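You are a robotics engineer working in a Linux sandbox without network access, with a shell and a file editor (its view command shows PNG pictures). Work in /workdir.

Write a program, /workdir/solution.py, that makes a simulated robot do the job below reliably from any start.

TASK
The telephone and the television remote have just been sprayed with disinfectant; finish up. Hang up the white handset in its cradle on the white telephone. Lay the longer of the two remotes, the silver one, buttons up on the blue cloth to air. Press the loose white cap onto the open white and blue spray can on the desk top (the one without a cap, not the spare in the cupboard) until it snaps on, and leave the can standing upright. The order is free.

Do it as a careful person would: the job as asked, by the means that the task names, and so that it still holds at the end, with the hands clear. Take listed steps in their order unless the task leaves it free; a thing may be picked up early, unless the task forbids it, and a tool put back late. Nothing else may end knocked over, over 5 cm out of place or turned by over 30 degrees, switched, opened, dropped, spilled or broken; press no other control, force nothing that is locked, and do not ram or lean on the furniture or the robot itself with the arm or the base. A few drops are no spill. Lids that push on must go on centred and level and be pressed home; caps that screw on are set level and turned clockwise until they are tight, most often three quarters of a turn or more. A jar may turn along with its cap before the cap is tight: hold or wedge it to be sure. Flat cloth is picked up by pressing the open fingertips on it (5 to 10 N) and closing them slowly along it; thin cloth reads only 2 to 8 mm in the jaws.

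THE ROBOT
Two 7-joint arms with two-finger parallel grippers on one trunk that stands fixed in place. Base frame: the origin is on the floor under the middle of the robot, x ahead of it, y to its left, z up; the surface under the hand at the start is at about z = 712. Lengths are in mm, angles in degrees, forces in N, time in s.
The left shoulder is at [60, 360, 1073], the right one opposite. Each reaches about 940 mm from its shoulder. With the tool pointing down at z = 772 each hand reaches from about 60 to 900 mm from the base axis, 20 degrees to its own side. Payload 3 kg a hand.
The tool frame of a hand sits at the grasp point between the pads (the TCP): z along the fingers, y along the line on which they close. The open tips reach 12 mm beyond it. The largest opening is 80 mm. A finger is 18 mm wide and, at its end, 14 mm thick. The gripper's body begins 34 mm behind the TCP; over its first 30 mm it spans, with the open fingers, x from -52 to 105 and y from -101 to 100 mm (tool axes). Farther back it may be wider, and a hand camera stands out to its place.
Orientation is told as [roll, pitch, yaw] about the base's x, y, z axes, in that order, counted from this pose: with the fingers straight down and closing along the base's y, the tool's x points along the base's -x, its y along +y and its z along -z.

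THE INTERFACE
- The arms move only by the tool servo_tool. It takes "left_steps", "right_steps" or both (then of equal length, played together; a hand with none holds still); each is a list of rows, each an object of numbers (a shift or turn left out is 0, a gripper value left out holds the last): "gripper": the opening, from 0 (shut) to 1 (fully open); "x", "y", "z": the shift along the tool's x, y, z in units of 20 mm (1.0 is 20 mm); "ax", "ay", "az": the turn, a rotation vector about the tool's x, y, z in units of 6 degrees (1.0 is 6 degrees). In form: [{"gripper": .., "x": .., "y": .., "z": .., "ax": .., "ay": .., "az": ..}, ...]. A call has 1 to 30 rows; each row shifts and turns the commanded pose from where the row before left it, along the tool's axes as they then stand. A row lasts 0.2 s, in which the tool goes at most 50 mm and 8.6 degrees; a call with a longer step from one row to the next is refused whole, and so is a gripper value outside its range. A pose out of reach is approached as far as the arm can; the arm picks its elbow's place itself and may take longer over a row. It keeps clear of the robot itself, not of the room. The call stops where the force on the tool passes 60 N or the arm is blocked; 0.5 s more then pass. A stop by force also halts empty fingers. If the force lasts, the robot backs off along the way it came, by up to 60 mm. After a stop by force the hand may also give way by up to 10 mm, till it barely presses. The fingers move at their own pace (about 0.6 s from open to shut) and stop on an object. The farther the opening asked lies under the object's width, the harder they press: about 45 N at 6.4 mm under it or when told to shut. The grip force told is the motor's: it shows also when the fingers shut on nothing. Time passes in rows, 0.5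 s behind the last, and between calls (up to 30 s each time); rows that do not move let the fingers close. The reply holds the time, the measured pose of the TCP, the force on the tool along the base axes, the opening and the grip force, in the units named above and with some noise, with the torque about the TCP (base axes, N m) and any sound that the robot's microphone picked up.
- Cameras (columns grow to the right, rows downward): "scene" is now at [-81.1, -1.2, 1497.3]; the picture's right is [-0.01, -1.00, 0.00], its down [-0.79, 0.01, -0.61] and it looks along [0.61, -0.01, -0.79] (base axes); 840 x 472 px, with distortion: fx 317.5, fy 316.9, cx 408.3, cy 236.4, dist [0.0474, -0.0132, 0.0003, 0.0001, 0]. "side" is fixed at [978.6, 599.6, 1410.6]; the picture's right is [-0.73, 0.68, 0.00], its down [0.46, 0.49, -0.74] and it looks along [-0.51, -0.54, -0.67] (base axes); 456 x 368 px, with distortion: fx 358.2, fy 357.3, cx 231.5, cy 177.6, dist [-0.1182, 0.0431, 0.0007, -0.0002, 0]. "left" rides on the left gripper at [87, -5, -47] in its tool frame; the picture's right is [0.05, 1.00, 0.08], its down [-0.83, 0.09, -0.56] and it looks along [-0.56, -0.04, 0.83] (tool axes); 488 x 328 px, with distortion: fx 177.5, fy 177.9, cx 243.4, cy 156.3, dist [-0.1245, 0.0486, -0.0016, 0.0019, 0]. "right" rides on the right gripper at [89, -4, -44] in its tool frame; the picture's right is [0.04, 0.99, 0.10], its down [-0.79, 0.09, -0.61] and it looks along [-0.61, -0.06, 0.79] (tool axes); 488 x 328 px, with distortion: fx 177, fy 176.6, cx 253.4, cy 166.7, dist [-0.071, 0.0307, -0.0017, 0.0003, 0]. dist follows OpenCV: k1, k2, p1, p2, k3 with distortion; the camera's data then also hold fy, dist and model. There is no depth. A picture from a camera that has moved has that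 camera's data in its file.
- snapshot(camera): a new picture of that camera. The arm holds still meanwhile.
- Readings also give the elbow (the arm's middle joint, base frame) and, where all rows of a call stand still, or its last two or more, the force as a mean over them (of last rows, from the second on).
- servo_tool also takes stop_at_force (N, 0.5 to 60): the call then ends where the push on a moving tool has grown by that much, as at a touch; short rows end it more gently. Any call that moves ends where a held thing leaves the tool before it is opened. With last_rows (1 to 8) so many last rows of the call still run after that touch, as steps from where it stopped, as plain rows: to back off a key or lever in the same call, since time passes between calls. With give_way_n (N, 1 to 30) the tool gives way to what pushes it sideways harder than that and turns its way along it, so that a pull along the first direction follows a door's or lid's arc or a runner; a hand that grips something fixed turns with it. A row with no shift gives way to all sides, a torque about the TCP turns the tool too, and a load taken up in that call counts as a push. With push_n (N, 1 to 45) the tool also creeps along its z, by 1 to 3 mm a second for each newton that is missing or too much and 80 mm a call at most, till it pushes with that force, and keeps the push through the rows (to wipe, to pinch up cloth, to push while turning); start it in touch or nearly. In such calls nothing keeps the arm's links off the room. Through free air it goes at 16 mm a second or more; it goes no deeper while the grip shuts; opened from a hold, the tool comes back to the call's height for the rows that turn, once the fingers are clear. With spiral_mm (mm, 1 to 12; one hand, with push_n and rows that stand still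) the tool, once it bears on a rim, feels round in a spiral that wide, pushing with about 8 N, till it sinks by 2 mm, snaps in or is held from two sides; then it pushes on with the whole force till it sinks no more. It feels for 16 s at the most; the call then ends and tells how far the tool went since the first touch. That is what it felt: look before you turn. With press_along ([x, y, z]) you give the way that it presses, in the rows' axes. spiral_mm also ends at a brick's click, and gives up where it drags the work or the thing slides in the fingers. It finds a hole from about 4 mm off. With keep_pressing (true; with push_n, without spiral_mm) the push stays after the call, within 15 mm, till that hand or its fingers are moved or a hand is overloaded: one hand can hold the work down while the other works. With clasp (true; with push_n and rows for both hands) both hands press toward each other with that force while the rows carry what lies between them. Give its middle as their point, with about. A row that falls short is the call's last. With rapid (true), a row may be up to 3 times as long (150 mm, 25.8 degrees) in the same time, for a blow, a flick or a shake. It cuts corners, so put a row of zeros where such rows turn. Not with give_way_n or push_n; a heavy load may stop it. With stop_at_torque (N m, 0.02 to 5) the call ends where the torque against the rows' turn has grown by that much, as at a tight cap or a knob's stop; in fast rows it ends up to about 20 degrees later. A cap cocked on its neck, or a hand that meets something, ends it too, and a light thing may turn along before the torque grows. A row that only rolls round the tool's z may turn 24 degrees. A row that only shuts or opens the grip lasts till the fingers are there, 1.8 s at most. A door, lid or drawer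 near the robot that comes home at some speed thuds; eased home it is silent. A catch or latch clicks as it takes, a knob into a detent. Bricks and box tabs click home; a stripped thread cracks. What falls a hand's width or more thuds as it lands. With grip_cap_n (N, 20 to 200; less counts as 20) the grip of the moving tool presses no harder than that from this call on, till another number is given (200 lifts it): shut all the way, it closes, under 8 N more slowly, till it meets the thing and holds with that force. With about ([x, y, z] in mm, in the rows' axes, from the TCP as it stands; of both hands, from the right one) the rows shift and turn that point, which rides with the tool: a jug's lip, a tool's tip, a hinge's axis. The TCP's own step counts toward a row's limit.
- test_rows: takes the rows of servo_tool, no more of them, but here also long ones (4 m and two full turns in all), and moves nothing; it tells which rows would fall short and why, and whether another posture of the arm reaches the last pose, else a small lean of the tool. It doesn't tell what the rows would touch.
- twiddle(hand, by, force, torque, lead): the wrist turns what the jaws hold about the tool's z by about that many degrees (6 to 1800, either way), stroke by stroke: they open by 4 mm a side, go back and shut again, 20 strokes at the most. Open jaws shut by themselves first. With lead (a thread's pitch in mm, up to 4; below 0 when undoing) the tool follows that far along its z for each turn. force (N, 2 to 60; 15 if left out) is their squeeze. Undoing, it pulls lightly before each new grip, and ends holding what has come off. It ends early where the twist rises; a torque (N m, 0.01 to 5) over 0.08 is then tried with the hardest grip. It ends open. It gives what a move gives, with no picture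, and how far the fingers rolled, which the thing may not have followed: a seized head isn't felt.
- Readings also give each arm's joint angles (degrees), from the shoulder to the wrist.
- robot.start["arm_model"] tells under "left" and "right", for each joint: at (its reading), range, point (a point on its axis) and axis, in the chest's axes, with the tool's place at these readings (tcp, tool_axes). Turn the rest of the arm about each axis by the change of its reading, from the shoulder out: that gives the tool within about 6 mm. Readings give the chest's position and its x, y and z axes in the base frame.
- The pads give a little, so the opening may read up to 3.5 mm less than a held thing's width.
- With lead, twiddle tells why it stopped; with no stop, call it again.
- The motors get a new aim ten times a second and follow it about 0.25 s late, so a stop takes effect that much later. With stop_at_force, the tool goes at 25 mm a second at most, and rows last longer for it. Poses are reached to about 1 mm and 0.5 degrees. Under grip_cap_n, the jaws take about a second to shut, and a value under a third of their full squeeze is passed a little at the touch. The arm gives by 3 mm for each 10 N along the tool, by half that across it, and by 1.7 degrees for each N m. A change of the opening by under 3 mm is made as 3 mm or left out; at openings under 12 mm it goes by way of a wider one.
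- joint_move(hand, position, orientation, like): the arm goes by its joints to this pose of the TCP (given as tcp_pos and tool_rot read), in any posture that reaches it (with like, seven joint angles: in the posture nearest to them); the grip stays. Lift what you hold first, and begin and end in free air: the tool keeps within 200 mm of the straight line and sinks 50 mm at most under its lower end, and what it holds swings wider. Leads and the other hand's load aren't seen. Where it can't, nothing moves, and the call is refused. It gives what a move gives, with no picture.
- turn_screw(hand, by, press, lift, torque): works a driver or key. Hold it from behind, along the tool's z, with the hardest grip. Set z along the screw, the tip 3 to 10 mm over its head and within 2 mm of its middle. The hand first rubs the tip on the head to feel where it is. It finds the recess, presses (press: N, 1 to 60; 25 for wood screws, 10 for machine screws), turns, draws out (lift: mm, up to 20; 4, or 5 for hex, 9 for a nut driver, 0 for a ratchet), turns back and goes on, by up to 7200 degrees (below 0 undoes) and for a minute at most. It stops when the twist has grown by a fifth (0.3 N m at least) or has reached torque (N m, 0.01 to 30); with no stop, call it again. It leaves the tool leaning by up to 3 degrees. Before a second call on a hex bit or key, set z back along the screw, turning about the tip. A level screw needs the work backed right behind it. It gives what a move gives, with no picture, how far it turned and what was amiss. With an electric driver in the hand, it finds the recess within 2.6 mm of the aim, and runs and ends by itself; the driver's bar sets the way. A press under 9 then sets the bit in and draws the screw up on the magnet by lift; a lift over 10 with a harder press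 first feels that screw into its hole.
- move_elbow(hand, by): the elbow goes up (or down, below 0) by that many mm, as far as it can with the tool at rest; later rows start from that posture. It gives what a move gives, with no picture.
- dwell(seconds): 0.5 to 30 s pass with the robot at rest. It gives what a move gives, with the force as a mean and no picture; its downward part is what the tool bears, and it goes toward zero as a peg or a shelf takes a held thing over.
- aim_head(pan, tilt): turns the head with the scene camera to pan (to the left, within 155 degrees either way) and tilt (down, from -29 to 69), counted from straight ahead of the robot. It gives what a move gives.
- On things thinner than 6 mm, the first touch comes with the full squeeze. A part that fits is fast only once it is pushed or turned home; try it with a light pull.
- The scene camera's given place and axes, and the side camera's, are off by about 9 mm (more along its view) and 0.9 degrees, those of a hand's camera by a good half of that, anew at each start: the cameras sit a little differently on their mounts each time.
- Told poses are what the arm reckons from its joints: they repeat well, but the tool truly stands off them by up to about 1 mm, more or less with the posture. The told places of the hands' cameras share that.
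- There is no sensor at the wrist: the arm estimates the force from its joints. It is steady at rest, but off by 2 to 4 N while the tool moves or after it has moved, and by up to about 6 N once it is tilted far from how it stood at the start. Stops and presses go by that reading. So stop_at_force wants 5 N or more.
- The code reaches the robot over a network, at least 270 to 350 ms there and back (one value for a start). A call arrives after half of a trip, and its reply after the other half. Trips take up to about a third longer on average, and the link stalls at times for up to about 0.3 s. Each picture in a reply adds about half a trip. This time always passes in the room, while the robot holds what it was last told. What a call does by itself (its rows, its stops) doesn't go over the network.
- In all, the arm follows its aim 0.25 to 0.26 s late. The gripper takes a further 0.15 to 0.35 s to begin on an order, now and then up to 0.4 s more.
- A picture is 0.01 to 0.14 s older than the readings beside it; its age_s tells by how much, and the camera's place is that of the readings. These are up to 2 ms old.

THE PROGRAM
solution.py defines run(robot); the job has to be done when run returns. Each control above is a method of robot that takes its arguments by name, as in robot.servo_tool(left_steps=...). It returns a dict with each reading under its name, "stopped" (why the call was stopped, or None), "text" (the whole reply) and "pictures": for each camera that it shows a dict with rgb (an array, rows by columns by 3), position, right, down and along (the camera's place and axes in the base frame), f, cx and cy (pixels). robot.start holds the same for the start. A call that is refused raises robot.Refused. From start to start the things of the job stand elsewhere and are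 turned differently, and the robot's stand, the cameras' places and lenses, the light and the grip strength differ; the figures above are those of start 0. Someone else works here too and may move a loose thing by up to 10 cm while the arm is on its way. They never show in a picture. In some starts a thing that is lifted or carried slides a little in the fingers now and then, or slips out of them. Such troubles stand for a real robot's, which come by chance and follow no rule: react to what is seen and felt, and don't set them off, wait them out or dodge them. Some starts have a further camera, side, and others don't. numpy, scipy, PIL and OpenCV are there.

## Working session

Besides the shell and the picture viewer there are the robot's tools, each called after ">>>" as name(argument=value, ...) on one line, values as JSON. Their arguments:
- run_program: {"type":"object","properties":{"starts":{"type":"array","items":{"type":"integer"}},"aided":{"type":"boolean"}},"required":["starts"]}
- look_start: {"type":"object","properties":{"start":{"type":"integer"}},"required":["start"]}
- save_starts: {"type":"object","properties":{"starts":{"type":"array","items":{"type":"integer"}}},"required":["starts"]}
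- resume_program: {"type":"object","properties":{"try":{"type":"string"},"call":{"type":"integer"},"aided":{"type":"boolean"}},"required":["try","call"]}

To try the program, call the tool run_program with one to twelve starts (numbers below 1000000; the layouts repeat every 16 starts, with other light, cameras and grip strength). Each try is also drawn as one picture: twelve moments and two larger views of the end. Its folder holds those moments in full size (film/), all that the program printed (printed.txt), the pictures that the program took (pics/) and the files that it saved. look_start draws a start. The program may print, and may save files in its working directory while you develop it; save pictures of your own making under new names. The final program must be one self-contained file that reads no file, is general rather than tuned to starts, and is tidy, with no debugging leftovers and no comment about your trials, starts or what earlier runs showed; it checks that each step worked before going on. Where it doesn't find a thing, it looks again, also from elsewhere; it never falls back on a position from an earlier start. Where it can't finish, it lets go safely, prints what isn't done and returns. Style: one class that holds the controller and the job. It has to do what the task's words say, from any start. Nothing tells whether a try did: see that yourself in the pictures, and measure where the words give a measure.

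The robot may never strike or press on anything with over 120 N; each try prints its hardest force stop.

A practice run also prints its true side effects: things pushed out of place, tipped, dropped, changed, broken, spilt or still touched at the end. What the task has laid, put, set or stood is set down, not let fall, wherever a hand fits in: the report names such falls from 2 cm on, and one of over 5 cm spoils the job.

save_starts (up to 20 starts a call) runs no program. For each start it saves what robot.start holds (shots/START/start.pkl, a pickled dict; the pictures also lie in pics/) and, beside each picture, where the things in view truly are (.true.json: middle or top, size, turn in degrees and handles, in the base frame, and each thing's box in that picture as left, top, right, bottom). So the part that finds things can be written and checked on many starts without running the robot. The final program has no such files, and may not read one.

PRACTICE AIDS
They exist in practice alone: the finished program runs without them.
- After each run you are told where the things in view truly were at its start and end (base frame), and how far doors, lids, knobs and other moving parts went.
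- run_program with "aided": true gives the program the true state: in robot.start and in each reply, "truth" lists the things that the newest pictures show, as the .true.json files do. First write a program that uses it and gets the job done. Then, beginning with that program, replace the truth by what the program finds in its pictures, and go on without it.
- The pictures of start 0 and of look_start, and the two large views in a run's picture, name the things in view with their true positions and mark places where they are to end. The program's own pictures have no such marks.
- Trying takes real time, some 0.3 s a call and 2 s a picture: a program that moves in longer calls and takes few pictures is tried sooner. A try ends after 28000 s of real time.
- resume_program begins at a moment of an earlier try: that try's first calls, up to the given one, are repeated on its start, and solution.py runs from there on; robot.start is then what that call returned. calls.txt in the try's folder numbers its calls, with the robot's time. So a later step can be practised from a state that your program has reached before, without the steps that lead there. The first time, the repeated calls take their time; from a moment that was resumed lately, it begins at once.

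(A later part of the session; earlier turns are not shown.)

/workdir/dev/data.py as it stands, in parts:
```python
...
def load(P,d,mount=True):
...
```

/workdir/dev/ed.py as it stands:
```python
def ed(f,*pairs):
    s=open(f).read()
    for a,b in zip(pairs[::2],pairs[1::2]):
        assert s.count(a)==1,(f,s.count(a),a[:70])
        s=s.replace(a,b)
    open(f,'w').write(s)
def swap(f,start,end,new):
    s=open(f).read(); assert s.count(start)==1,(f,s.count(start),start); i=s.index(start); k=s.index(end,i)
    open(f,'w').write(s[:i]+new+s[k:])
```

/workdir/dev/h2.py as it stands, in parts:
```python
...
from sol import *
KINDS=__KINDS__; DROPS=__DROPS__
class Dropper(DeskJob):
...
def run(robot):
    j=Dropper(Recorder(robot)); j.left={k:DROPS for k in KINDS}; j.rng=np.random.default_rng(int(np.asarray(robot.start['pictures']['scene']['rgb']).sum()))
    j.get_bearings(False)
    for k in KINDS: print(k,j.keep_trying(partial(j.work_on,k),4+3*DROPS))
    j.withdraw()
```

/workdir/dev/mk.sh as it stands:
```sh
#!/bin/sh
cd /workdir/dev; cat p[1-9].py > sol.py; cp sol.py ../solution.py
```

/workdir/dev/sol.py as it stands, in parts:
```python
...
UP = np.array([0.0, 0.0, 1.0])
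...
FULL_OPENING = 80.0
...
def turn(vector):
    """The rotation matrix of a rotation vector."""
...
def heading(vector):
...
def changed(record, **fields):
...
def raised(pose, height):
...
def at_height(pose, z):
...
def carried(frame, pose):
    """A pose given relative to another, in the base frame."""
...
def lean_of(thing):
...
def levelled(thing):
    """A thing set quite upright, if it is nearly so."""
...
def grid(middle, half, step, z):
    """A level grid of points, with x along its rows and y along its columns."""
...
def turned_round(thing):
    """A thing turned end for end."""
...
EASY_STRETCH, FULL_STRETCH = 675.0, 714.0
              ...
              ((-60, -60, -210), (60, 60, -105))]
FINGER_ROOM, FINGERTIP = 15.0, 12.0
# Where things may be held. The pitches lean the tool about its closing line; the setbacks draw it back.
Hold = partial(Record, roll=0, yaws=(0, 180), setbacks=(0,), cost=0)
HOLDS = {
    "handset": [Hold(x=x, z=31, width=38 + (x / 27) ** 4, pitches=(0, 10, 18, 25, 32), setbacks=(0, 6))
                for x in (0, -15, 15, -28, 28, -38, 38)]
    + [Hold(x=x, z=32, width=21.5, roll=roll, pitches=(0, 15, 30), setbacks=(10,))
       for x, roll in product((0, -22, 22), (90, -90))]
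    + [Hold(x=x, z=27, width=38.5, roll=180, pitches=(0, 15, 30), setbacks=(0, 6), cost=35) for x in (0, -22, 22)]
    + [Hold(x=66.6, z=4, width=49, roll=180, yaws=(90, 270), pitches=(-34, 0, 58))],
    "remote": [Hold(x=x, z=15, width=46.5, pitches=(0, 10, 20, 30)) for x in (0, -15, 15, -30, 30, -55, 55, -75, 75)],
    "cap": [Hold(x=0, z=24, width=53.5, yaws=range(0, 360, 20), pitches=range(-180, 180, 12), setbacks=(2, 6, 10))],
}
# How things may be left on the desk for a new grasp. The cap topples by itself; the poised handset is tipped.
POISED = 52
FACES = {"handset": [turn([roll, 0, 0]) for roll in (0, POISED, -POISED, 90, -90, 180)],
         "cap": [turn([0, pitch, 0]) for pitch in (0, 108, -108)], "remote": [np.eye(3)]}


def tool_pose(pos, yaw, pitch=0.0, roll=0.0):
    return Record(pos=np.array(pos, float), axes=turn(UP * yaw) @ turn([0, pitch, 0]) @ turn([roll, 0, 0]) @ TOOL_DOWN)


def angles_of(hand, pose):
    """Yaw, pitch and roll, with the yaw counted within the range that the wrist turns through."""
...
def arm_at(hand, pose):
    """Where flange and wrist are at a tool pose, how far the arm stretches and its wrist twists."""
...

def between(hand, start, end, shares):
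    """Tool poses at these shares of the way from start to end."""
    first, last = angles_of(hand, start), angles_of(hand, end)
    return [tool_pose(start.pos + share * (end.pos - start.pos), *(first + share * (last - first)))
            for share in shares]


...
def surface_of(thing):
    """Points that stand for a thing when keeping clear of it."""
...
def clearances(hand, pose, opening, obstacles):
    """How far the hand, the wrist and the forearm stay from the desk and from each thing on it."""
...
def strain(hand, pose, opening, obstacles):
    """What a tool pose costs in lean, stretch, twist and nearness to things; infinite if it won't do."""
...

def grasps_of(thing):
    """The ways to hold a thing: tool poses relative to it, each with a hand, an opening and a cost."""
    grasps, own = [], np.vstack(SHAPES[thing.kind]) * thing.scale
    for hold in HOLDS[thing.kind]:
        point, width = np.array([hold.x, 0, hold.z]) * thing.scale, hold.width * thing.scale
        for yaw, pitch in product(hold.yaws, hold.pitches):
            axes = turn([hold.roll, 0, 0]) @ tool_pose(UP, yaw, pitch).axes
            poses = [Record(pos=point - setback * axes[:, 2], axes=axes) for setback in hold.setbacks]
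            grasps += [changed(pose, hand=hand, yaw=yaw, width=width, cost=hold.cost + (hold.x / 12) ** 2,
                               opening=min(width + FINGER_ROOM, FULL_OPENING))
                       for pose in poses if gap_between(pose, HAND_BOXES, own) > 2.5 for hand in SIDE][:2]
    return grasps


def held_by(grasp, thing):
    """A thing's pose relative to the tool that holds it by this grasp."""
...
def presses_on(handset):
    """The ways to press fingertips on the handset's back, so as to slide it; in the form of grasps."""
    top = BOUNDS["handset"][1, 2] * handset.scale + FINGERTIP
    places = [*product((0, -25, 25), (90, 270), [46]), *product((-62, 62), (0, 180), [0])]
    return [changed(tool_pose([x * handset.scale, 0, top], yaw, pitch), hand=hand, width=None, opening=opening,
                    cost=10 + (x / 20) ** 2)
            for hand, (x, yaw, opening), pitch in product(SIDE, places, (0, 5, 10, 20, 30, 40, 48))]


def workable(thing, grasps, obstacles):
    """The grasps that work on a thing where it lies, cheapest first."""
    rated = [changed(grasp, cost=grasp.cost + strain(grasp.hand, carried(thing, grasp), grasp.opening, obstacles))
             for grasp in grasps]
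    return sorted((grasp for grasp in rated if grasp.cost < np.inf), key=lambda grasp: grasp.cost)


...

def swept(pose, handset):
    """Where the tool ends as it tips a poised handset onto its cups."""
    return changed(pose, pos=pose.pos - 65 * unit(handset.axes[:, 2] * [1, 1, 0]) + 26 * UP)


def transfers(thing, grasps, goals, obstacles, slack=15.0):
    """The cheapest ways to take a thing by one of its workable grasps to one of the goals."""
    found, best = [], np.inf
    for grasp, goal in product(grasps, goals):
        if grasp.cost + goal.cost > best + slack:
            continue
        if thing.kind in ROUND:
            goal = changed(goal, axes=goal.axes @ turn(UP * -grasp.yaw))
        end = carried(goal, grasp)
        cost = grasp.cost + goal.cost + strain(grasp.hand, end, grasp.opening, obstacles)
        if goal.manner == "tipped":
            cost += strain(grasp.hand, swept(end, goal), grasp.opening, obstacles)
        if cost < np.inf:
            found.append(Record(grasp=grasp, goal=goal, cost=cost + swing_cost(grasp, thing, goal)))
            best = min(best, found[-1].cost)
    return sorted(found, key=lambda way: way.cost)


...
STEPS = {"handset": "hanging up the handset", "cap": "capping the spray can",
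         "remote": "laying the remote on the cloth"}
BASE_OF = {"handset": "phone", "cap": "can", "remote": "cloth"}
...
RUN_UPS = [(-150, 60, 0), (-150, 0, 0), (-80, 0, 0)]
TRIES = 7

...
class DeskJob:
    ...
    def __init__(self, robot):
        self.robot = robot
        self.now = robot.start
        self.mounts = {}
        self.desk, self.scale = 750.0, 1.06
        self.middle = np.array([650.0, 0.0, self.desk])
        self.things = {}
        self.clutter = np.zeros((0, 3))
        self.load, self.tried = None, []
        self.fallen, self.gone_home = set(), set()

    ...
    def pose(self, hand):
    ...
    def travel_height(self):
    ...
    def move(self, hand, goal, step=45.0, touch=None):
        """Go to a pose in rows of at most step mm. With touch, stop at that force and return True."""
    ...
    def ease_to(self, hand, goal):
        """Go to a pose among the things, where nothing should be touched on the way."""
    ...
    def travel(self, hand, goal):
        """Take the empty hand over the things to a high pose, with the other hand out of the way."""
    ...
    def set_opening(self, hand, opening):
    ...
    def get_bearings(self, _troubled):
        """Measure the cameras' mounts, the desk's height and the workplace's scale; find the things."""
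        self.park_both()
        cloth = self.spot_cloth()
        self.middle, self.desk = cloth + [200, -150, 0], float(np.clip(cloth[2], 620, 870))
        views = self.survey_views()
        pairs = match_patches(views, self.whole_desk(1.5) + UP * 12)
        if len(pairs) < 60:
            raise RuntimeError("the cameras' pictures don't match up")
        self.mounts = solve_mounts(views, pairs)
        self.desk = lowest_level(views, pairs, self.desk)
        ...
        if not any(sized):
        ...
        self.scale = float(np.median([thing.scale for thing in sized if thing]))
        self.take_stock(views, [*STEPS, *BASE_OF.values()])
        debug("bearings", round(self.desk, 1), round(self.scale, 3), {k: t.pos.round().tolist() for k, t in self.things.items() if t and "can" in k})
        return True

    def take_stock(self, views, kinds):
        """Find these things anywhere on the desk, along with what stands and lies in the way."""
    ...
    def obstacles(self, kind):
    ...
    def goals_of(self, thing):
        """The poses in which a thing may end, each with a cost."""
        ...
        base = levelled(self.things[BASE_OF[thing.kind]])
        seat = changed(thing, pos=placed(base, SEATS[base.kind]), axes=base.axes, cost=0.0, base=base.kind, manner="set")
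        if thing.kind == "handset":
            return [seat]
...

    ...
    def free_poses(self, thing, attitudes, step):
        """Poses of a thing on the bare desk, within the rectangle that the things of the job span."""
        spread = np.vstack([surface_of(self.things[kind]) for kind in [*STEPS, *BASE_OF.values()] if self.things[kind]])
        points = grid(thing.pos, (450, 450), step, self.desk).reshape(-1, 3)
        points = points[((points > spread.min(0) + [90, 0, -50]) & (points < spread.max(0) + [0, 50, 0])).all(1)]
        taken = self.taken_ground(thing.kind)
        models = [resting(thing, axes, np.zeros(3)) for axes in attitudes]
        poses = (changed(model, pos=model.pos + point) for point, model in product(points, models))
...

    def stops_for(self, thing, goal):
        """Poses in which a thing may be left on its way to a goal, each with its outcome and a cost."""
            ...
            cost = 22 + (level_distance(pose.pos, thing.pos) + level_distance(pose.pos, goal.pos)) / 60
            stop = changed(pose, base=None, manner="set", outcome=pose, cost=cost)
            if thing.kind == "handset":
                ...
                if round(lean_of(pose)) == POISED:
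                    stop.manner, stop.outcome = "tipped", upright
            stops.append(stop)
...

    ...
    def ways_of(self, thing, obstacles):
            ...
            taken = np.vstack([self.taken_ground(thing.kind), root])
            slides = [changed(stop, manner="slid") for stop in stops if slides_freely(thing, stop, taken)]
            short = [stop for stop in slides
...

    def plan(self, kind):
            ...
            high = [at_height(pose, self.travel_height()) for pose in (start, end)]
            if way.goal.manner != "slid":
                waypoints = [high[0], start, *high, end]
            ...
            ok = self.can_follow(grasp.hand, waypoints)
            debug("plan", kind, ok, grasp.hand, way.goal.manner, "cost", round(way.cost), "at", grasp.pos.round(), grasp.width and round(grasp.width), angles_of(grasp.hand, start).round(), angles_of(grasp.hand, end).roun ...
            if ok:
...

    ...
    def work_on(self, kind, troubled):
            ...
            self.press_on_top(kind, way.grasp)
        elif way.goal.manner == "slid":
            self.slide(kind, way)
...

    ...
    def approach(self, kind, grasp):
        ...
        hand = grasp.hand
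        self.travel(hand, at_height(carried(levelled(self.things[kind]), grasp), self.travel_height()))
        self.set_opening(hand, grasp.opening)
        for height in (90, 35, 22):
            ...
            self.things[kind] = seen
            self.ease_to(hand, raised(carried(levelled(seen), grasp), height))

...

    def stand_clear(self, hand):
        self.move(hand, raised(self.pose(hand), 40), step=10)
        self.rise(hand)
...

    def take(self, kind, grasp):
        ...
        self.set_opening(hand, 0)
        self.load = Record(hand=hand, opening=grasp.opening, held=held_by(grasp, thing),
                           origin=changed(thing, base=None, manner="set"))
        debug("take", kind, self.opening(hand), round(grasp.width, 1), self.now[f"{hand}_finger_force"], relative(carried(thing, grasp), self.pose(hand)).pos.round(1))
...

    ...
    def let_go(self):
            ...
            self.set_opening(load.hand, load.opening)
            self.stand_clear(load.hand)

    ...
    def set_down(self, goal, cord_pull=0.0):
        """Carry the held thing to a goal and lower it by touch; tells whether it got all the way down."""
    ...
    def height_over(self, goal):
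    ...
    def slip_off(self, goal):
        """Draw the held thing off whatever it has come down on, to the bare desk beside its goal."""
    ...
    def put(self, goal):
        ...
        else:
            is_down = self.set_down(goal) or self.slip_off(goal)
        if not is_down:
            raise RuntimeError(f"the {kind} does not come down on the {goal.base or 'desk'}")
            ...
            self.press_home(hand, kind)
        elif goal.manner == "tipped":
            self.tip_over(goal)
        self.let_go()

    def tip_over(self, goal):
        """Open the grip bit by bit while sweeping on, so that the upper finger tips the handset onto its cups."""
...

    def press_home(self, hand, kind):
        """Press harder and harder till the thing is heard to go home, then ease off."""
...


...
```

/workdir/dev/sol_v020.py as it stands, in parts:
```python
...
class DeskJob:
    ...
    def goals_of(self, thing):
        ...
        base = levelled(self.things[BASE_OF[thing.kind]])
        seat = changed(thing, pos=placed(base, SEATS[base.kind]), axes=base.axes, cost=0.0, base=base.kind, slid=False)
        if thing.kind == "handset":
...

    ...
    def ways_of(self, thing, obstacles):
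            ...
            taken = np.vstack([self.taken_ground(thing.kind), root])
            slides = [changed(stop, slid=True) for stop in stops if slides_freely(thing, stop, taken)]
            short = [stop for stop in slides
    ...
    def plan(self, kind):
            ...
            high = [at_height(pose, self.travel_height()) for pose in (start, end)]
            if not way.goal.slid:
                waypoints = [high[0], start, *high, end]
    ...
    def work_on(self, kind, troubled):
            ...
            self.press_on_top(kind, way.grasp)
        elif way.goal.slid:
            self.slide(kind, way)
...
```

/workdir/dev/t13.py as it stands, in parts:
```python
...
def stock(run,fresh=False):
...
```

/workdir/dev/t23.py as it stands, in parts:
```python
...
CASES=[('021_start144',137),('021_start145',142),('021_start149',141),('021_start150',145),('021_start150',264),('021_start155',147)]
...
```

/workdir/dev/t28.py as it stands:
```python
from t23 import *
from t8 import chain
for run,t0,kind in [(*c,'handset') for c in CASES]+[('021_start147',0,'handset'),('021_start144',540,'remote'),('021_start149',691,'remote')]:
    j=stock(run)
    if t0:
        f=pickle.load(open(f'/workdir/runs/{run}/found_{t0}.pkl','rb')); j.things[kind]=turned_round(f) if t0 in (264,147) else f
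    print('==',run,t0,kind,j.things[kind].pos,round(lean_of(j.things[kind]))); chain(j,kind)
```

```bash
cd /workdir/dev && cp p3.py p3.v24 && cp p4.py p4.v24 && python - <<'E'
from ed import *
swap('p3.py','# Where things may be held.','def tool_pose','''# Where things may be held. The pitches lean the tool about its closing line; the setbacks draw it back.
# On a cup of the handset one finger reaches in under the handle, so the tool comes and goes along its own axis.
Hold = partial(Record, roll=0, yaws=(0, 180), setbacks=(0,), cost=0, axial=False)
HOLDS = {
    "handset": [Hold(x=x, z=31, width=38 + (x / 27) ** 4, pitches=(0, 10, 18, 25, 32), setbacks=(0, 6))
                for x in (0, -15, 15, -28, 28, -38, 38)]
    + [Hold(x=x, z=z, width=49, roll=180, yaws=(90, 270), pitches=pitches, setbacks=(3,), cost=15 * (x < 0), axial=True)
       for x in (66.6, -66.6) for z, pitches in ((7, (-100, -90)), (6, (-34, 0, 58)))],
    "remote": [Hold(x=x, z=15, width=46.5, pitches=(0, 10, 20, 30)) for x in (0, -15, 15, -30, 30, -55, 55, -75, 75)],
    "cap": [Hold(x=0, z=24, width=53.5, yaws=range(0, 360, 20), pitches=range(-180, 180, 12), setbacks=(2, 6, 10))],
}
# How things may be left on the desk for a new grasp. The slanting cap and the poised handset settle by themselves.
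POISED = 29
FACES = {"handset": [turn([roll, 0, 0]) for roll in (0, POISED, -POISED, 87, -87, 180)],
         "cap": [turn([0, pitch, 0]) for pitch in (0, 108, -108)], "remote": [np.eye(3)]}


''')
ed('p3.py','FINGER_ROOM, FINGERTIP = 15.0, 12.0','FINGER_ROOM, FINGERTIP, WAY_OUT = 15.0, 12.0, 50.0',
'''def between(hand''','''def backed_off(pose, distance, axial):
    """A tool pose on the way out of a grasp: straight up, or first along the tool's axis."""
    back = min(distance, WAY_OUT) * axial
    return changed(pose, pos=pose.pos - back * pose.axes[:, 2] + (distance - back) * UP)


def between(hand''',
'''def grasps_of(thing):''','''def strain_of(grasp, thing, obstacles):
    """What it costs to hold a thing by a grasp, and to get into and out of that grasp."""
    poses = [carried(thing, grasp)]
    poses += [backed_off(poses[0], WAY_OUT, True)] if grasp.axial else []
    return max(strain(grasp.hand, pose, grasp.opening, obstacles) for pose in poses)


def grasps_of(thing):''',
'''                               opening=min(width + FINGER_ROOM, FULL_OPENING))''','''                               opening=min(width + FINGER_ROOM, FULL_OPENING), axial=hold.axial)''',
'''                    cost=10 + (x / 20) ** 2)''','''                    cost=10 + (x / 20) ** 2, axial=False)''',
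'''    rated = [changed(grasp, cost=grasp.cost + strain(grasp.hand, carried(thing, grasp), grasp.opening, obstacles))
             for grasp in grasps]''','''    rated = [changed(grasp, cost=grasp.cost + strain_of(grasp, thing, obstacles)) for grasp in grasps]''',
'''        end = carried(goal, grasp)
        cost = grasp.cost + goal.cost + strain(grasp.hand, end, grasp.opening, obstacles)
        if goal.manner == "tipped":
            cost += strain(grasp.hand, swept(end, goal), grasp.opening, obstacles)
''','''        cost = grasp.cost + goal.cost + strain_of(grasp, goal, obstacles)
''')
swap('p3.py','def swept(','def transfers','')
swap('p4.py','    def tip_over(','    def press_home','')
ed('p4.py','''        elif goal.manner == "tipped":
            self.tip_over(goal)
''','',
'''                    stop.manner, stop.outcome = "tipped", upright''','''                    stop.outcome = upright''',
'''base=base.kind, manner="set")''','''base=base.kind, slid=False)''',
'''changed(pose, base=None, manner="set", outcome''','''changed(pose, base=None, slid=False, outcome''',
'''changed(stop, manner="slid")''','''changed(stop, slid=True)''',
'''if way.goal.manner != "slid":''','''if not way.goal.slid:''',
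'''grasp.hand, way.goal.manner, "cost"''','''grasp.hand, "slid" if way.goal.slid else "set", "cost"''',
'''elif way.goal.manner == "slid":''','''elif way.goal.slid:''',
'''        self.load = Record(hand=hand, opening=grasp.opening, held=held_by(grasp, thing),
                           origin=changed(thing, base=None, manner="set"))''','''        self.load = Record(hand=hand, opening=grasp.opening, axial=grasp.axial, held=held_by(grasp, thing),
                           origin=changed(thing, base=None))''',
'''        self.travel(hand, at_height(carried(levelled(self.things[kind]), grasp), self.travel_height()))
        self.set_opening(hand, grasp.opening)''','''        over = backed_off(carried(levelled(self.things[kind]), grasp), WAY_OUT, grasp.axial)
        self.travel(hand, at_height(over, self.travel_height()))
        self.set_opening(hand, grasp.opening)''',
'''            self.ease_to(hand, raised(carried(levelled(seen), grasp), height))''','''            self.ease_to(hand, backed_off(carried(levelled(seen), grasp), height, grasp.axial))''',
'''    def stand_clear(self, hand):
        self.move(hand, raised(self.pose(hand), 40), step=10)''','''    def stand_clear(self, hand, axial=False):
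        self.move(hand, backed_off(self.pose(hand), WAY_OUT, axial), step=5 if axial else 10)''',
'''            self.stand_clear(load.hand)''','''            self.stand_clear(load.hand, load.axial)''',
'''            is_down = self.set_down(goal) or self.slip_off(goal)
''','''            is_down = self.set_down(goal) or self.slip_off(goal) or lean_of(goal) > 10 and self.height_over(goal) < 13
''',
'''        spread = np.vstack([surface_of(self.things[kind]) for kind in [*STEPS, *BASE_OF.values()] if self.things[kind]])
        points = grid(thing.pos, (450, 450), step, self.desk).reshape(-1, 3)
        points = points[((points > spread.min(0) + [90, 0, -50]) & (points < spread.max(0) + [0, 50, 0])).all(1)]
''','''        points = grid(thing.pos, (450, 450), step, self.desk).reshape(-1, 3)
        low, high = self.spread.min(0) + [90, 0, -50], self.spread.max(0) + [0, 50, 0]
        points = points[((points > low) & (points < high)).all(1)]
''',
'''        self.take_stock(views, [*STEPS, *BASE_OF.values()])
''','''        kinds = [*STEPS, *BASE_OF.values()]
        self.take_stock(views, kinds)
        self.spread = np.vstack([cloth, *(surface_of(self.things[kind]) for kind in kinds if self.things[kind])])
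''',
'''        self.clutter = np.zeros((0, 3))
''','''        self.clutter = self.spread = np.zeros((0, 3))
''','TRIES = 7','TRIES = 9')
E
cd .. && sh dev/mk.sh && cd dev && cat t13.py t8.py t23.py; grep -n "manner" *.py | grep -v "^sol_v\|^sol.py"
```

```text
# stock(run): job after take_stock on the recorded survey (cached)
from rp import *
from sol import *
def stock(run,fresh=False):
    r=Run(run); j=r.job(r.survey[-1]); j.views=[r.view(n) for n in r.survey]; f=f'/workdir/runs/{run}/stock.pkl'
    j.middle=np.array(r.truth(r.survey[-1])['blue screen cloth']['centre'],float)+[200,-150,0]
    if fresh or not os.path.exists(f):
        j.take_stock(j.views,[*STEPS,*BASE_OF.values()]); pickle.dump(j.things,open(f,'wb'))
    else:
        j.things=pickle.load(open(f,'rb')); j.take_stock(j.views,[])
    j.park=lambda h:0; j.can_follow=lambda h,w:True; j.head_view=lambda p:j.views[0]
    return j
def topimg(j,views,step=2.0):
    g=grid(j.middle+[-20,0,0],(300,520),step,j.desk+8); im=quantile([colours(v,g) for v in views]); im=np.exp(np.nan_to_num(im,nan=0))
    im=np.clip(im*240/np.percentile(im,99.5),0,255).astype(np.uint8)[::-1,::-1,::-1].copy()
    return im,lambda P:np.round((g[-1,-1,:2]-np.atleast_2d(P)[:,:2])[:,::-1]/step).astype(np.int32)
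if __name__=='__main__':
    ims=[]
    for run in sys.argv[1:]:
        j=stock(run); V=j.views
        for t in j.things.values():
            if t: V=[without(v,t) for v in V]
        im,px=topimg(j,V); desk=j.whole_desk(); light=light_map(V,desk+UP*10,0.25)
        for p in px(desk[binary_opening(light>0.3,iterations=1)][::2]): cv2.circle(im,tuple(p),0,(0,255,0),-1)
        for p in px(j.clutter): cv2.circle(im,tuple(p),1,(0,0,255),-1)
        ims.append(im)
    mont(ims,'v.png',3)
import sol,time,sys
from sol import *
from t7 import world
sol.debug=lambda *a:print(*a[3:]) if a[0]=='plan' else 0
def job(s):
    W=world(s);j=DeskJob(Record(start={'t':0}));j.things={k:W.get(k) for k in SHAPES};j.desk=W['handset'].pos[2];j.scale=W['handset'].scale
    j.park=lambda h:0;j.can_follow=lambda h,w:True;return j
def chain(j,kind):
    t=time.time()
    for k in range(5):
        try: w=j.plan(kind)
        except RuntimeError as e: print(e);break
        j.things[kind]=getattr(w.goal,"outcome",w.goal) if not w.goal.base else w.goal
        if w.goal.base: break
    if time.time()-t>8: print('  ',round(time.time()-t,1),'s')
if __name__=='__main__':
  for s in map(int,sys.argv[1:]):
    j=job(s);print('==',s,j.things['handset'].pos.round(),round(heading(j.things['handset'].axes[:,0])));chain(j,'handset')
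from t22 import *
CASES=[('021_start144',137),('021_start145',142),('021_start149',141),('021_start150',145),('021_start150',264),('021_start155',147)]
if __name__=='__main__':
  ims=[]
  for run,t0 in CASES:
    r,j,V,T=after(run,t0); f=pickle.load(open(f'/workdir/runs/{run}/found_{t0}.pkl','rb'))
    for way in (f,turned_round(f)):
        for v in V[:3]:
            size=180; c=placed(way,[-95,0,20]); mid=project(v,c[None])[0]; zoom=size/(110*v.focal[0]/np.linalg.norm(c-v.pos))
            g=np.stack(np.meshgrid(*[(np.arange(size)-size/2)/zoom]*2),-1)+mid; i=read(v.rgb,g)[...,::-1]; i=np.clip(i*235/np.percentile(i,99.5),0,255).astype(np.uint8).copy()
            for p in project(v,placed(way,[(x,0,17) for x in (-100,-103,-106,-110)])): cv2.circle(i,tuple(((p-mid)*zoom+size/2).round().astype(int)),1,(0,0,255),-1)
            ims.append(i)
  mont(ims,'v.png',6)
```

```bash
cd /workdir/dev && python - <<'E'
from ed import *
ed('t13.py',"    j.park=lambda","    j.spread=np.vstack([surface_of(j.things[k]) for k in [*STEPS,*BASE_OF.values()]])\n    j.park=lambda")
ed('t8.py',"    j.park=lambda","    j.spread=np.vstack([surface_of(j.things[k]) for k in [*STEPS,*BASE_OF.values()]])\n    j.park=lambda")
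E
time python t28.py 2>&1 | cut -c1-200
```

```text
/workdir/dev/sol.py:764: UserWarning: Gimbal lock detected. Setting third angle to zero since it is not possible to uniquely determine all angles.
  first, last = (angles_of(grasp.hand, carried(pose, grasp))[0] for pose in (start, end))
== 021_start144 137 handset [560.   96.3 740.1] 87
neither hand has a free way to move the handset
== 021_start145 142 handset [764.5 107.2 730.4] 179
left set cost 262 at [65. -0.  3.] 48 [ 6. -0.  0.] [-30.   0.   0.] to [415. 407. 731.] -120 180 None 705 271
neither hand has a free way to move the handset
   8.6 s
== 021_start149 141 handset [567.5 203.1 732.2] 3
left set cost 7 at [ 0.  0. 31.] 37 [12.  0.  0.] [5. 0. 0.] to [619. 306. 731.] 5 0 phone 455 485
== 021_start150 145 handset [834.1  89.4 780. ] 0
left set cost 15 at [-31.   0.  34.] 43 [-171.   18.    0.] [-182.   18.    0.] to [907. 280. 815.] -2 0 phone 659 675
== 021_start150 264 handset [868.  187.8 818.3] 1
left set cost 11 at [-16.   0.  34.] 42 [-181.   25.    0.] [-182.   25.    0.] to [907. 280. 815.] -2 0 phone 648 671
== 021_start155 147 handset [849.5 -68.2 761.5] 179
neither hand has a free way to move the handset
== 021_start147 0 handset [ 764.7 -153.4  739.6] 89
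right set cost 126 at [67.  3.  8.] 50 [75. -9. -0.] [190.  51.   0.] to [504. 145. 724.] 100 29 None 699 580
left set cost 9 at [ 0.  0. 31.] 38 [-80.   0.   0.] [-179.    0.    0.] to [668. 324. 746.] 1 0 phone 423 529
== 021_start144 540 remote [369.7  34.9 713.8] 0
left set cost 77 at [-75.   0.  15.] 46 [36.  0.  0.] [-75.   0.   0.] to [381. 176. 718.] -75 0 cloth 383 269
== 021_start149 691 remote [338.3  -3.3 712.8] 7
right set cost 43 at [-54.   0.  15.] 46 [239.  15.   5.] [111.  20.   0.] to [352. 134. 705.] -69 0 cloth 308 589
real	0m42.467s
user	0m40.455s
sys	0m0.650s
```

```bash
cd /workdir/dev && cat > t29.py <<'E'
from t23 import *
from collections import Counter
def why(grasp,thing,obstacles):
    for d in (0,50):
        pose=backed_off(carried(thing,grasp),d,True); a=arm_at(grasp.hand,pose)
        if 180-lean_of(pose)>62: return 'lean'
        if a.stretch>FULL_STRETCH: return 'stretch'
        if a.twist>152: return 'twist'
        g=clearances(grasp.hand,pose,grasp.opening,obstacles)
        if g[0]<5: return 'desk'
        if g.min()<5: return 'thing'
    return 'ok'
for run,t0,kind in [(*c,'handset') for c in (CASES[0],CASES[1],CASES[5])]+[('021_start147',0,'handset')]:
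    j=stock(run)
    if t0:
        f=pickle.load(open(f'/workdir/runs/{run}/found_{t0}.pkl','rb')); j.things[kind]=turned_round(f) if t0 in (264,147) else f
    t=j.things[kind]; ob=j.obstacles(kind); print('==',run,t.pos,heading(t.axes[:,0]),t.axes[:,2])
    G=[g for g in grasps_of(t) if g.axial]
    for g in G:
        w=why(g,t,ob)
        if w!='lean': print(g.hand,g.pos.round(),g.yaw,round(lean_of(g)),angles_of(g.hand,carried(t,g)).round(),w,end=' ')
        if w=='ok':
            stops=j.stops_for(t,j.goals_of(t)[0])
            print(round(strain_of(g,t,ob)),len(stops),dict(Counter((round(lean_of(s)),x) for s in stops if (x:=why(g,s,ob))!='lean' and lean_of(s)<lean_of(t)-20)))
        elif w!='lean': print()
E
python t29.py 2>&1 | cut -c1-220
```

```text
== 021_start144 [560.   96.3 740.1] 66.3832894503573 [-0.9  0.4  0.1]
left [66. -3.  7.] 270 100 [-23.  -7.  -3.] thing 
right [66. -3.  7.] 270 100 [-23.  -7.  -3.] thing 
left [66. -3.  7.] 270 90 [-24.   3.  -3.] thing 
right [66. -3.  7.] 270 90 [-24.   3.  -3.] thing 
left [66. -3.  4.] 90 58 [-205.  -35.    3.] desk 
right [66. -3.  4.] 90 58 [155. -35.   3.] stretch 
left [66. -2.  3.] 270 34 [-28.  59.  -5.] desk 
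right [66. -2.  3.] 270 34 [-28.  59.  -5.] stretch 
left [-66.  -3.   7.] 270 100 [-23.  -7.  -3.] thing 
right [-66.  -3.   7.] 270 100 [-23.  -7.  -3.] thing 
left [-66.  -3.   7.] 270 90 [-24.   3.  -3.] thing 
right [-66.  -3.   7.] 270 90 [-24.   3.  -3.] thing 
left [-66.  -3.   4.] 90 58 [-205.  -35.    3.] desk 
right [-66.  -3.   4.] 90 58 [155. -35.   3.] desk 
left [-66.  -2.   3.] 270 34 [-28.  59.  -5.] stretch 
right [-66.  -2.   3.] 270 34 [-28.  59.  -5.] thing 
== 021_start145 [764.5 107.2 730.4] -83.65628243469318 [ 0.  0. -1.]
left [65.  2.  3.] 90 34 [  6. -34.   0.] thing 
right [65.  2.  3.] 90 34 [  6. -34.   0.] thing 
left [65. -0.  3.] 90 0 [ 6. -0.  0.] ok 14 1005 {}
right [65. -0.  3.] 90 0 [ 6. -0.  0.] stretch 
left [65. -3.  4.] 90 58 [ 7. 58.  1.] stretch 
right [65. -3.  4.] 90 58 [ 7. 58.  1.] stretch 
left [65. -2.  3.] 270 34 [-173.  -34.   -0.] stretch 
right [65. -2.  3.] 270 34 [187. -34.  -0.] stretch 
left [65. -0.  3.] 270 0 [-174.    0.   -0.] ok 14 1005 {}
right [65. -0.  3.] 270 0 [186.   0.  -0.] stretch 
left [65.  3.  4.] 270 58 [-174.   58.   -1.] thing 
right [65.  3.  4.] 270 58 [186.  58.  -1.] thing 
left [-65.   2.   3.] 90 34 [  6. -34.   0.] ok 28 1005 {(87, 'desk'): 145, (87, 'stretch'): 34, (87, 'twist'): 2}
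right [-65.   2.   3.] 90 34 [  6. -34.   0.] stretch 
left [-65.  -0.   3.] 90 0 [ 6. -0.  0.] ok 0 1005 {}
right [-65.  -0.   3.] 90 0 [ 6. -0.  0.] stretch 
left [-65.  -3.   4.] 90 58 [ 7. 58.  1.] stretch 
right [-65.  -3.   4.] 90 58 [ 7. 58.  1.] stretch 
left [-65.  -2.   3.] 270 34 [-173.  -34.   -0.] stretch 
right [-65.  -2.   3.] 270 34 [187. -34.  -0.] stretch 
left [-65.  -0.   3.] 270 0 [-174.    0.   -0.] ok 0 1005 {}
right [-65.  -0.   3.] 270 0 [186.   0.  -0.] stretch 
left [-65.   3.   4.] 270 58 [-174.   58.   -1.] ok 35 1005 {(87, 'desk'): 125, (87, 'twist'): 38, (87, 'stretch'): 18}
right [-65.   3.   4.] 270 58 [186.  58.  -1.] stretch 
== 021_start155 [849.5 -68.2 761.5] -117.17900616551228 [-0. -0. -1.]
left [68.  2.  4.] 90 34 [-27. -34.  -0.] stretch 
right [68.  2.  4.] 90 34 [-27. -34.  -0.] thing 
left [68. -0.  3.] 90 0 [-27.   0.  -0.] stretch 
right [68. -0.  3.] 90 0 [-27.   0.  -0.] stretch 
left [68. -3.  5.] 90 58 [-28.  58.  -1.] stretch 
right [68. -3.  5.] 90 58 [-28.  58.  -1.] stretch 
left [68. -2.  4.] 270 34 [-207.  -34.    0.] stretch 
right [68. -2.  4.] 270 34 [153. -34.   0.] stretch 
left [68. -0.  3.] 270 0 [-207.   -0.    0.] stretch 
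right [68. -0.  3.] 270 0 [153.  -0.   0.] stretch 
left [68.  3.  5.] 270 58 [-207.   58.    1.] stretch 
right [68.  3.  5.] 270 58 [153.  58.   1.] thing 
left [-68.   2.   4.] 90 34 [-27. -34.  -0.] stretch 
right [-68.   2.   4.] 90 34 [-27. -34.  -0.] stretch 
left [-68.  -0.   3.] 90 0 [-27.   0.  -0.] stretch 
right [-68.  -0.   3.] 90 0 [-27.   0.  -0.] stretch 
left [-68.  -3.   5.] 90 58 [-28.  58.  -1.] stretch 
right [-68.  -3.   5.] 90 58 [-28.  58.  -1.] stretch 
left [-68.  -2.   4.] 270 34 [-207.  -34.    0.] stretch 
right [-68.  -2.   4.] 270 34 [153. -34.   0.] stretch 
left [-68.  -0.   3.] 270 0 [-207.   -0.    0.] stretch 
right [-68.  -0.   3.] 270 0 [153.  -0.   0.] stretch 
left [-68.   3.   5.] 270 58 [-207.   58.    1.] stretch 
right [-68.   3.   5.] 270 58 [153.  58.   1.] stretch 
== 021_start147 [ 764.7 -153.4  739.6] -14.81998385816588 [-0.3 -1.   0. ]
left [67.  3.  8.] 90 100 [75. -9. -0.] stretch 
right [67.  3.  8.] 90 100 [75. -9. -0.] ok 9 1534 {(29, 'stretch'): 204, (29, 'ok'): 5, (29, 'twist'): 12, (29, 'thing'): 76}
left [67.  3.  7.] 90 90 [75.  1. -0.] stretch 
right [67.  3.  7.] 90 90 [75.  1. -0.] ok 23 1534 {(29, 'stretch'): 209, (29, 'twist'): 3, (29, 'desk'): 85}
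left [67.  2.  4.] 90 34 [75. 57. -0.] stretch 
right [67.  2.  4.] 90 34 [75. 57. -0.] stretch 
left [67.  3.  4.] 270 58 [-105.  -33.    0.] stretch 
right [67.  3.  4.] 270 58 [-105.  -33.    0.] stretch 
left [-67.   3.   8.] 90 100 [75. -9. -0.] stretch 
right [-67.   3.   8.] 90 100 [75. -9. -0.] thing 
left [-67.   3.   7.] 90 90 [75.  1. -0.] stretch 
right [-67.   3.   7.] 90 90 [75.  1. -0.] thing 
left [-67.   2.   4.] 90 34 [75. 57. -0.] ok 51 1534 {}
right [-67.   2.   4.] 90 34 [75. 57. -0.] stretch 
left [-67.   3.   4.] 270 58 [-105.  -33.    0.] desk 
right [-67.   3.   4.] 270 58 [-105.  -33.    0.] twist 
```

```bash
cd /workdir/dev && python - <<'E'
from ed import *
swap('p3.py','    + [Hold(x=x, z=z, width=49','    "remote": [Hold','''    + [Hold(x=x, z=z, width=width, roll=roll, pitches=(0, 15, 30), setbacks=(5,), cost=60)
       for x in (0, -22, 22) for roll, z, width in ((90, 32, 21.5), (-90, 32, 21.5), (180, 31, 38.5))]
    + [Hold(x=x, z=7, width=49, roll=180, yaws=(90, 270), pitches=(-100, -35, 61), setbacks=(5,), cost=cost, axial=True)
       for x, cost in ((66.6, 0), (-66.6, 15))],
''')
ed('p3.py','87, -87','88, -88')
E
cd .. && sh dev/mk.sh && cd dev && time python t28.py 2>&1 | cut -c1-200
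```

```text
== 021_start144 137 handset [560.   96.3 740.1] 87
left set cost 211 at [ 0. -5. 32.] 21 [-114.   -3.   -3.] [-200.    0.   -2.] to [653.  76. 738.] -20 88 None 471 580
left set cost 96 at [66. -5.  8.] 49 [-110.   -8.    0.] [-150.   51.    0.] to [394. 371. 723.] -60 29 None 645 279
left set cost 5 at [ 0.  0. 31.] 38 [-60.   0.   0.] [-1.  0.  0.] to [664. 324. 746.] -1 0 phone 274 525
== 021_start145 142 handset [764.5 107.2 730.4] 179
left set cost 260 at [-65.   3.   3.] 48 [  6. -35.   0.] [90. 57.  0.] to [415. 478. 714.] 0 88 None 578 391
left set cost 89 at [65.  5.  8.] 48 [90. -8. -0.] [110.  51.   0.] to [411. 438. 699.] 20 29 None 372 409
left set cost 4 at [ 0.  0. 30.] 37 [20.  0.  0.] [4. 0. 0.] to [646. 381. 720.] 4 0 phone 309 512
== 021_start149 141 handset [567.5 203.1 732.2] 3
left set cost 7 at [ 0.  0. 31.] 37 [12.  0.  0.] [5. 0. 0.] to [619. 306. 731.] 5 0 phone 455 485
== 021_start150 145 handset [834.1  89.4 780. ] 0
left set cost 15 at [-31.   0.  34.] 43 [-171.   18.    0.] [-182.   18.    0.] to [907. 280. 815.] -2 0 phone 659 675
== 021_start150 264 handset [868.  187.8 818.3] 1
left set cost 11 at [-16.   0.  34.] 42 [-181.   25.    0.] [-182.   25.    0.] to [907. 280. 815.] -2 0 phone 648 671
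== 021_start155 147 handset [849.5 -68.2 761.5] 179
neither hand has a free way to move the handset
== 021_start147 0 handset [ 764.7 -153.4  739.6] 89
right set cost 123 at [67.  5.  8.] 50 [75. -9. -0.] [190.  51.   0.] to [504. 145. 724.] 100 29 None 699 579
left set cost 9 at [ 0.  0. 31.] 38 [-80.   0.   0.] [-179.    0.    0.] to [668. 324. 746.] 1 0 phone 423 529
== 021_start144 540 remote [369.7  34.9 713.8] 0
left set cost 77 at [-75.   0.  15.] 46 [36.  0.  0.] [-75.   0.   0.] to [381. 176. 718.] -75 0 cloth 383 269
== 021_start149 691 remote [338.3  -3.3 712.8] 7
right set cost 43 at [-54.   0.  15.] 46 [239.  15.   5.] [111.  20.   0.] to [352. 134. 705.] -69 0 cloth 308 589
real	0m43.129s
user	0m41.831s
sys	0m0.379s
```

```bash
cd /workdir && sed -i 's/4+3\*DROPS/5+3*DROPS/' dev/h2.py && sed 's/__KINDS__/["handset"]/; s/__DROPS__/1/' dev/h2.py > solution.py && cat dev/sum.sh && cat dev/t14.py && ls runs | tail -60 | tr '\n' ' '; nproc
```

```text
#!/bin/sh
# sum.sh runprefix : short account of each try
for d in /workdir/runs/$1_start*; do echo "== $(basename $d)"; grep -h "^plan\|^heard\|^TROUBLE\|^missed\|^met early\|^slip off\|^press more" $d/debug.txt | sed 's/  */ /g; s/\[ /[/g' | awk '/^plan/{print $1,$2,$3,$4,$5,$6,$7,$(NF-2);next}{print}' | tr '\n' ';' | cut -c1-900; echo; for k in handset cap remote; do grep "^in place.* $k " $d/debug.txt | tail -1 | sed 's/  */ /g; s/in place? //; s/{.*}//; s/None//' | tr '\n' '|'; done; echo; done
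from t13 import *
from t8 import chain
for run in sys.argv[1:]:
    j=stock(run); print('==',run,j.things['handset'].pos.round(),round(heading(j.things['handset'].axes[:,0])),len(j.clutter)); chain(j,'handset'); chain(j,'cap'); chain(j,'remote')
008_start3 008_start4 008_start5 008_start6 008_start8 008_start9 009_start10 009_start26 010_start0 010_start1 011_start1 012_start1 013_start1 013_start2 013_start3 013_start4 013_start5 013_start6 014_start2 014_start3 014_start4 014_start5 014_start6 015_start12 015_start14 015_start7 015_start8 015_start9 016_start11 016_start13 016_start14 016_start15 016_start3 016_start8 017_start100 017_start107 018_start100 018_start107 019_start100 019_start107 019_start110 020_start128 020_start129 020_start130 020_start132 020_start133 020_start134 020_start135 020_start137 020_start138 020_start140 021_start144 021_start145 021_start147 021_start149 021_start150 021_start155 024_start144 024_start145 024_start147 2
```

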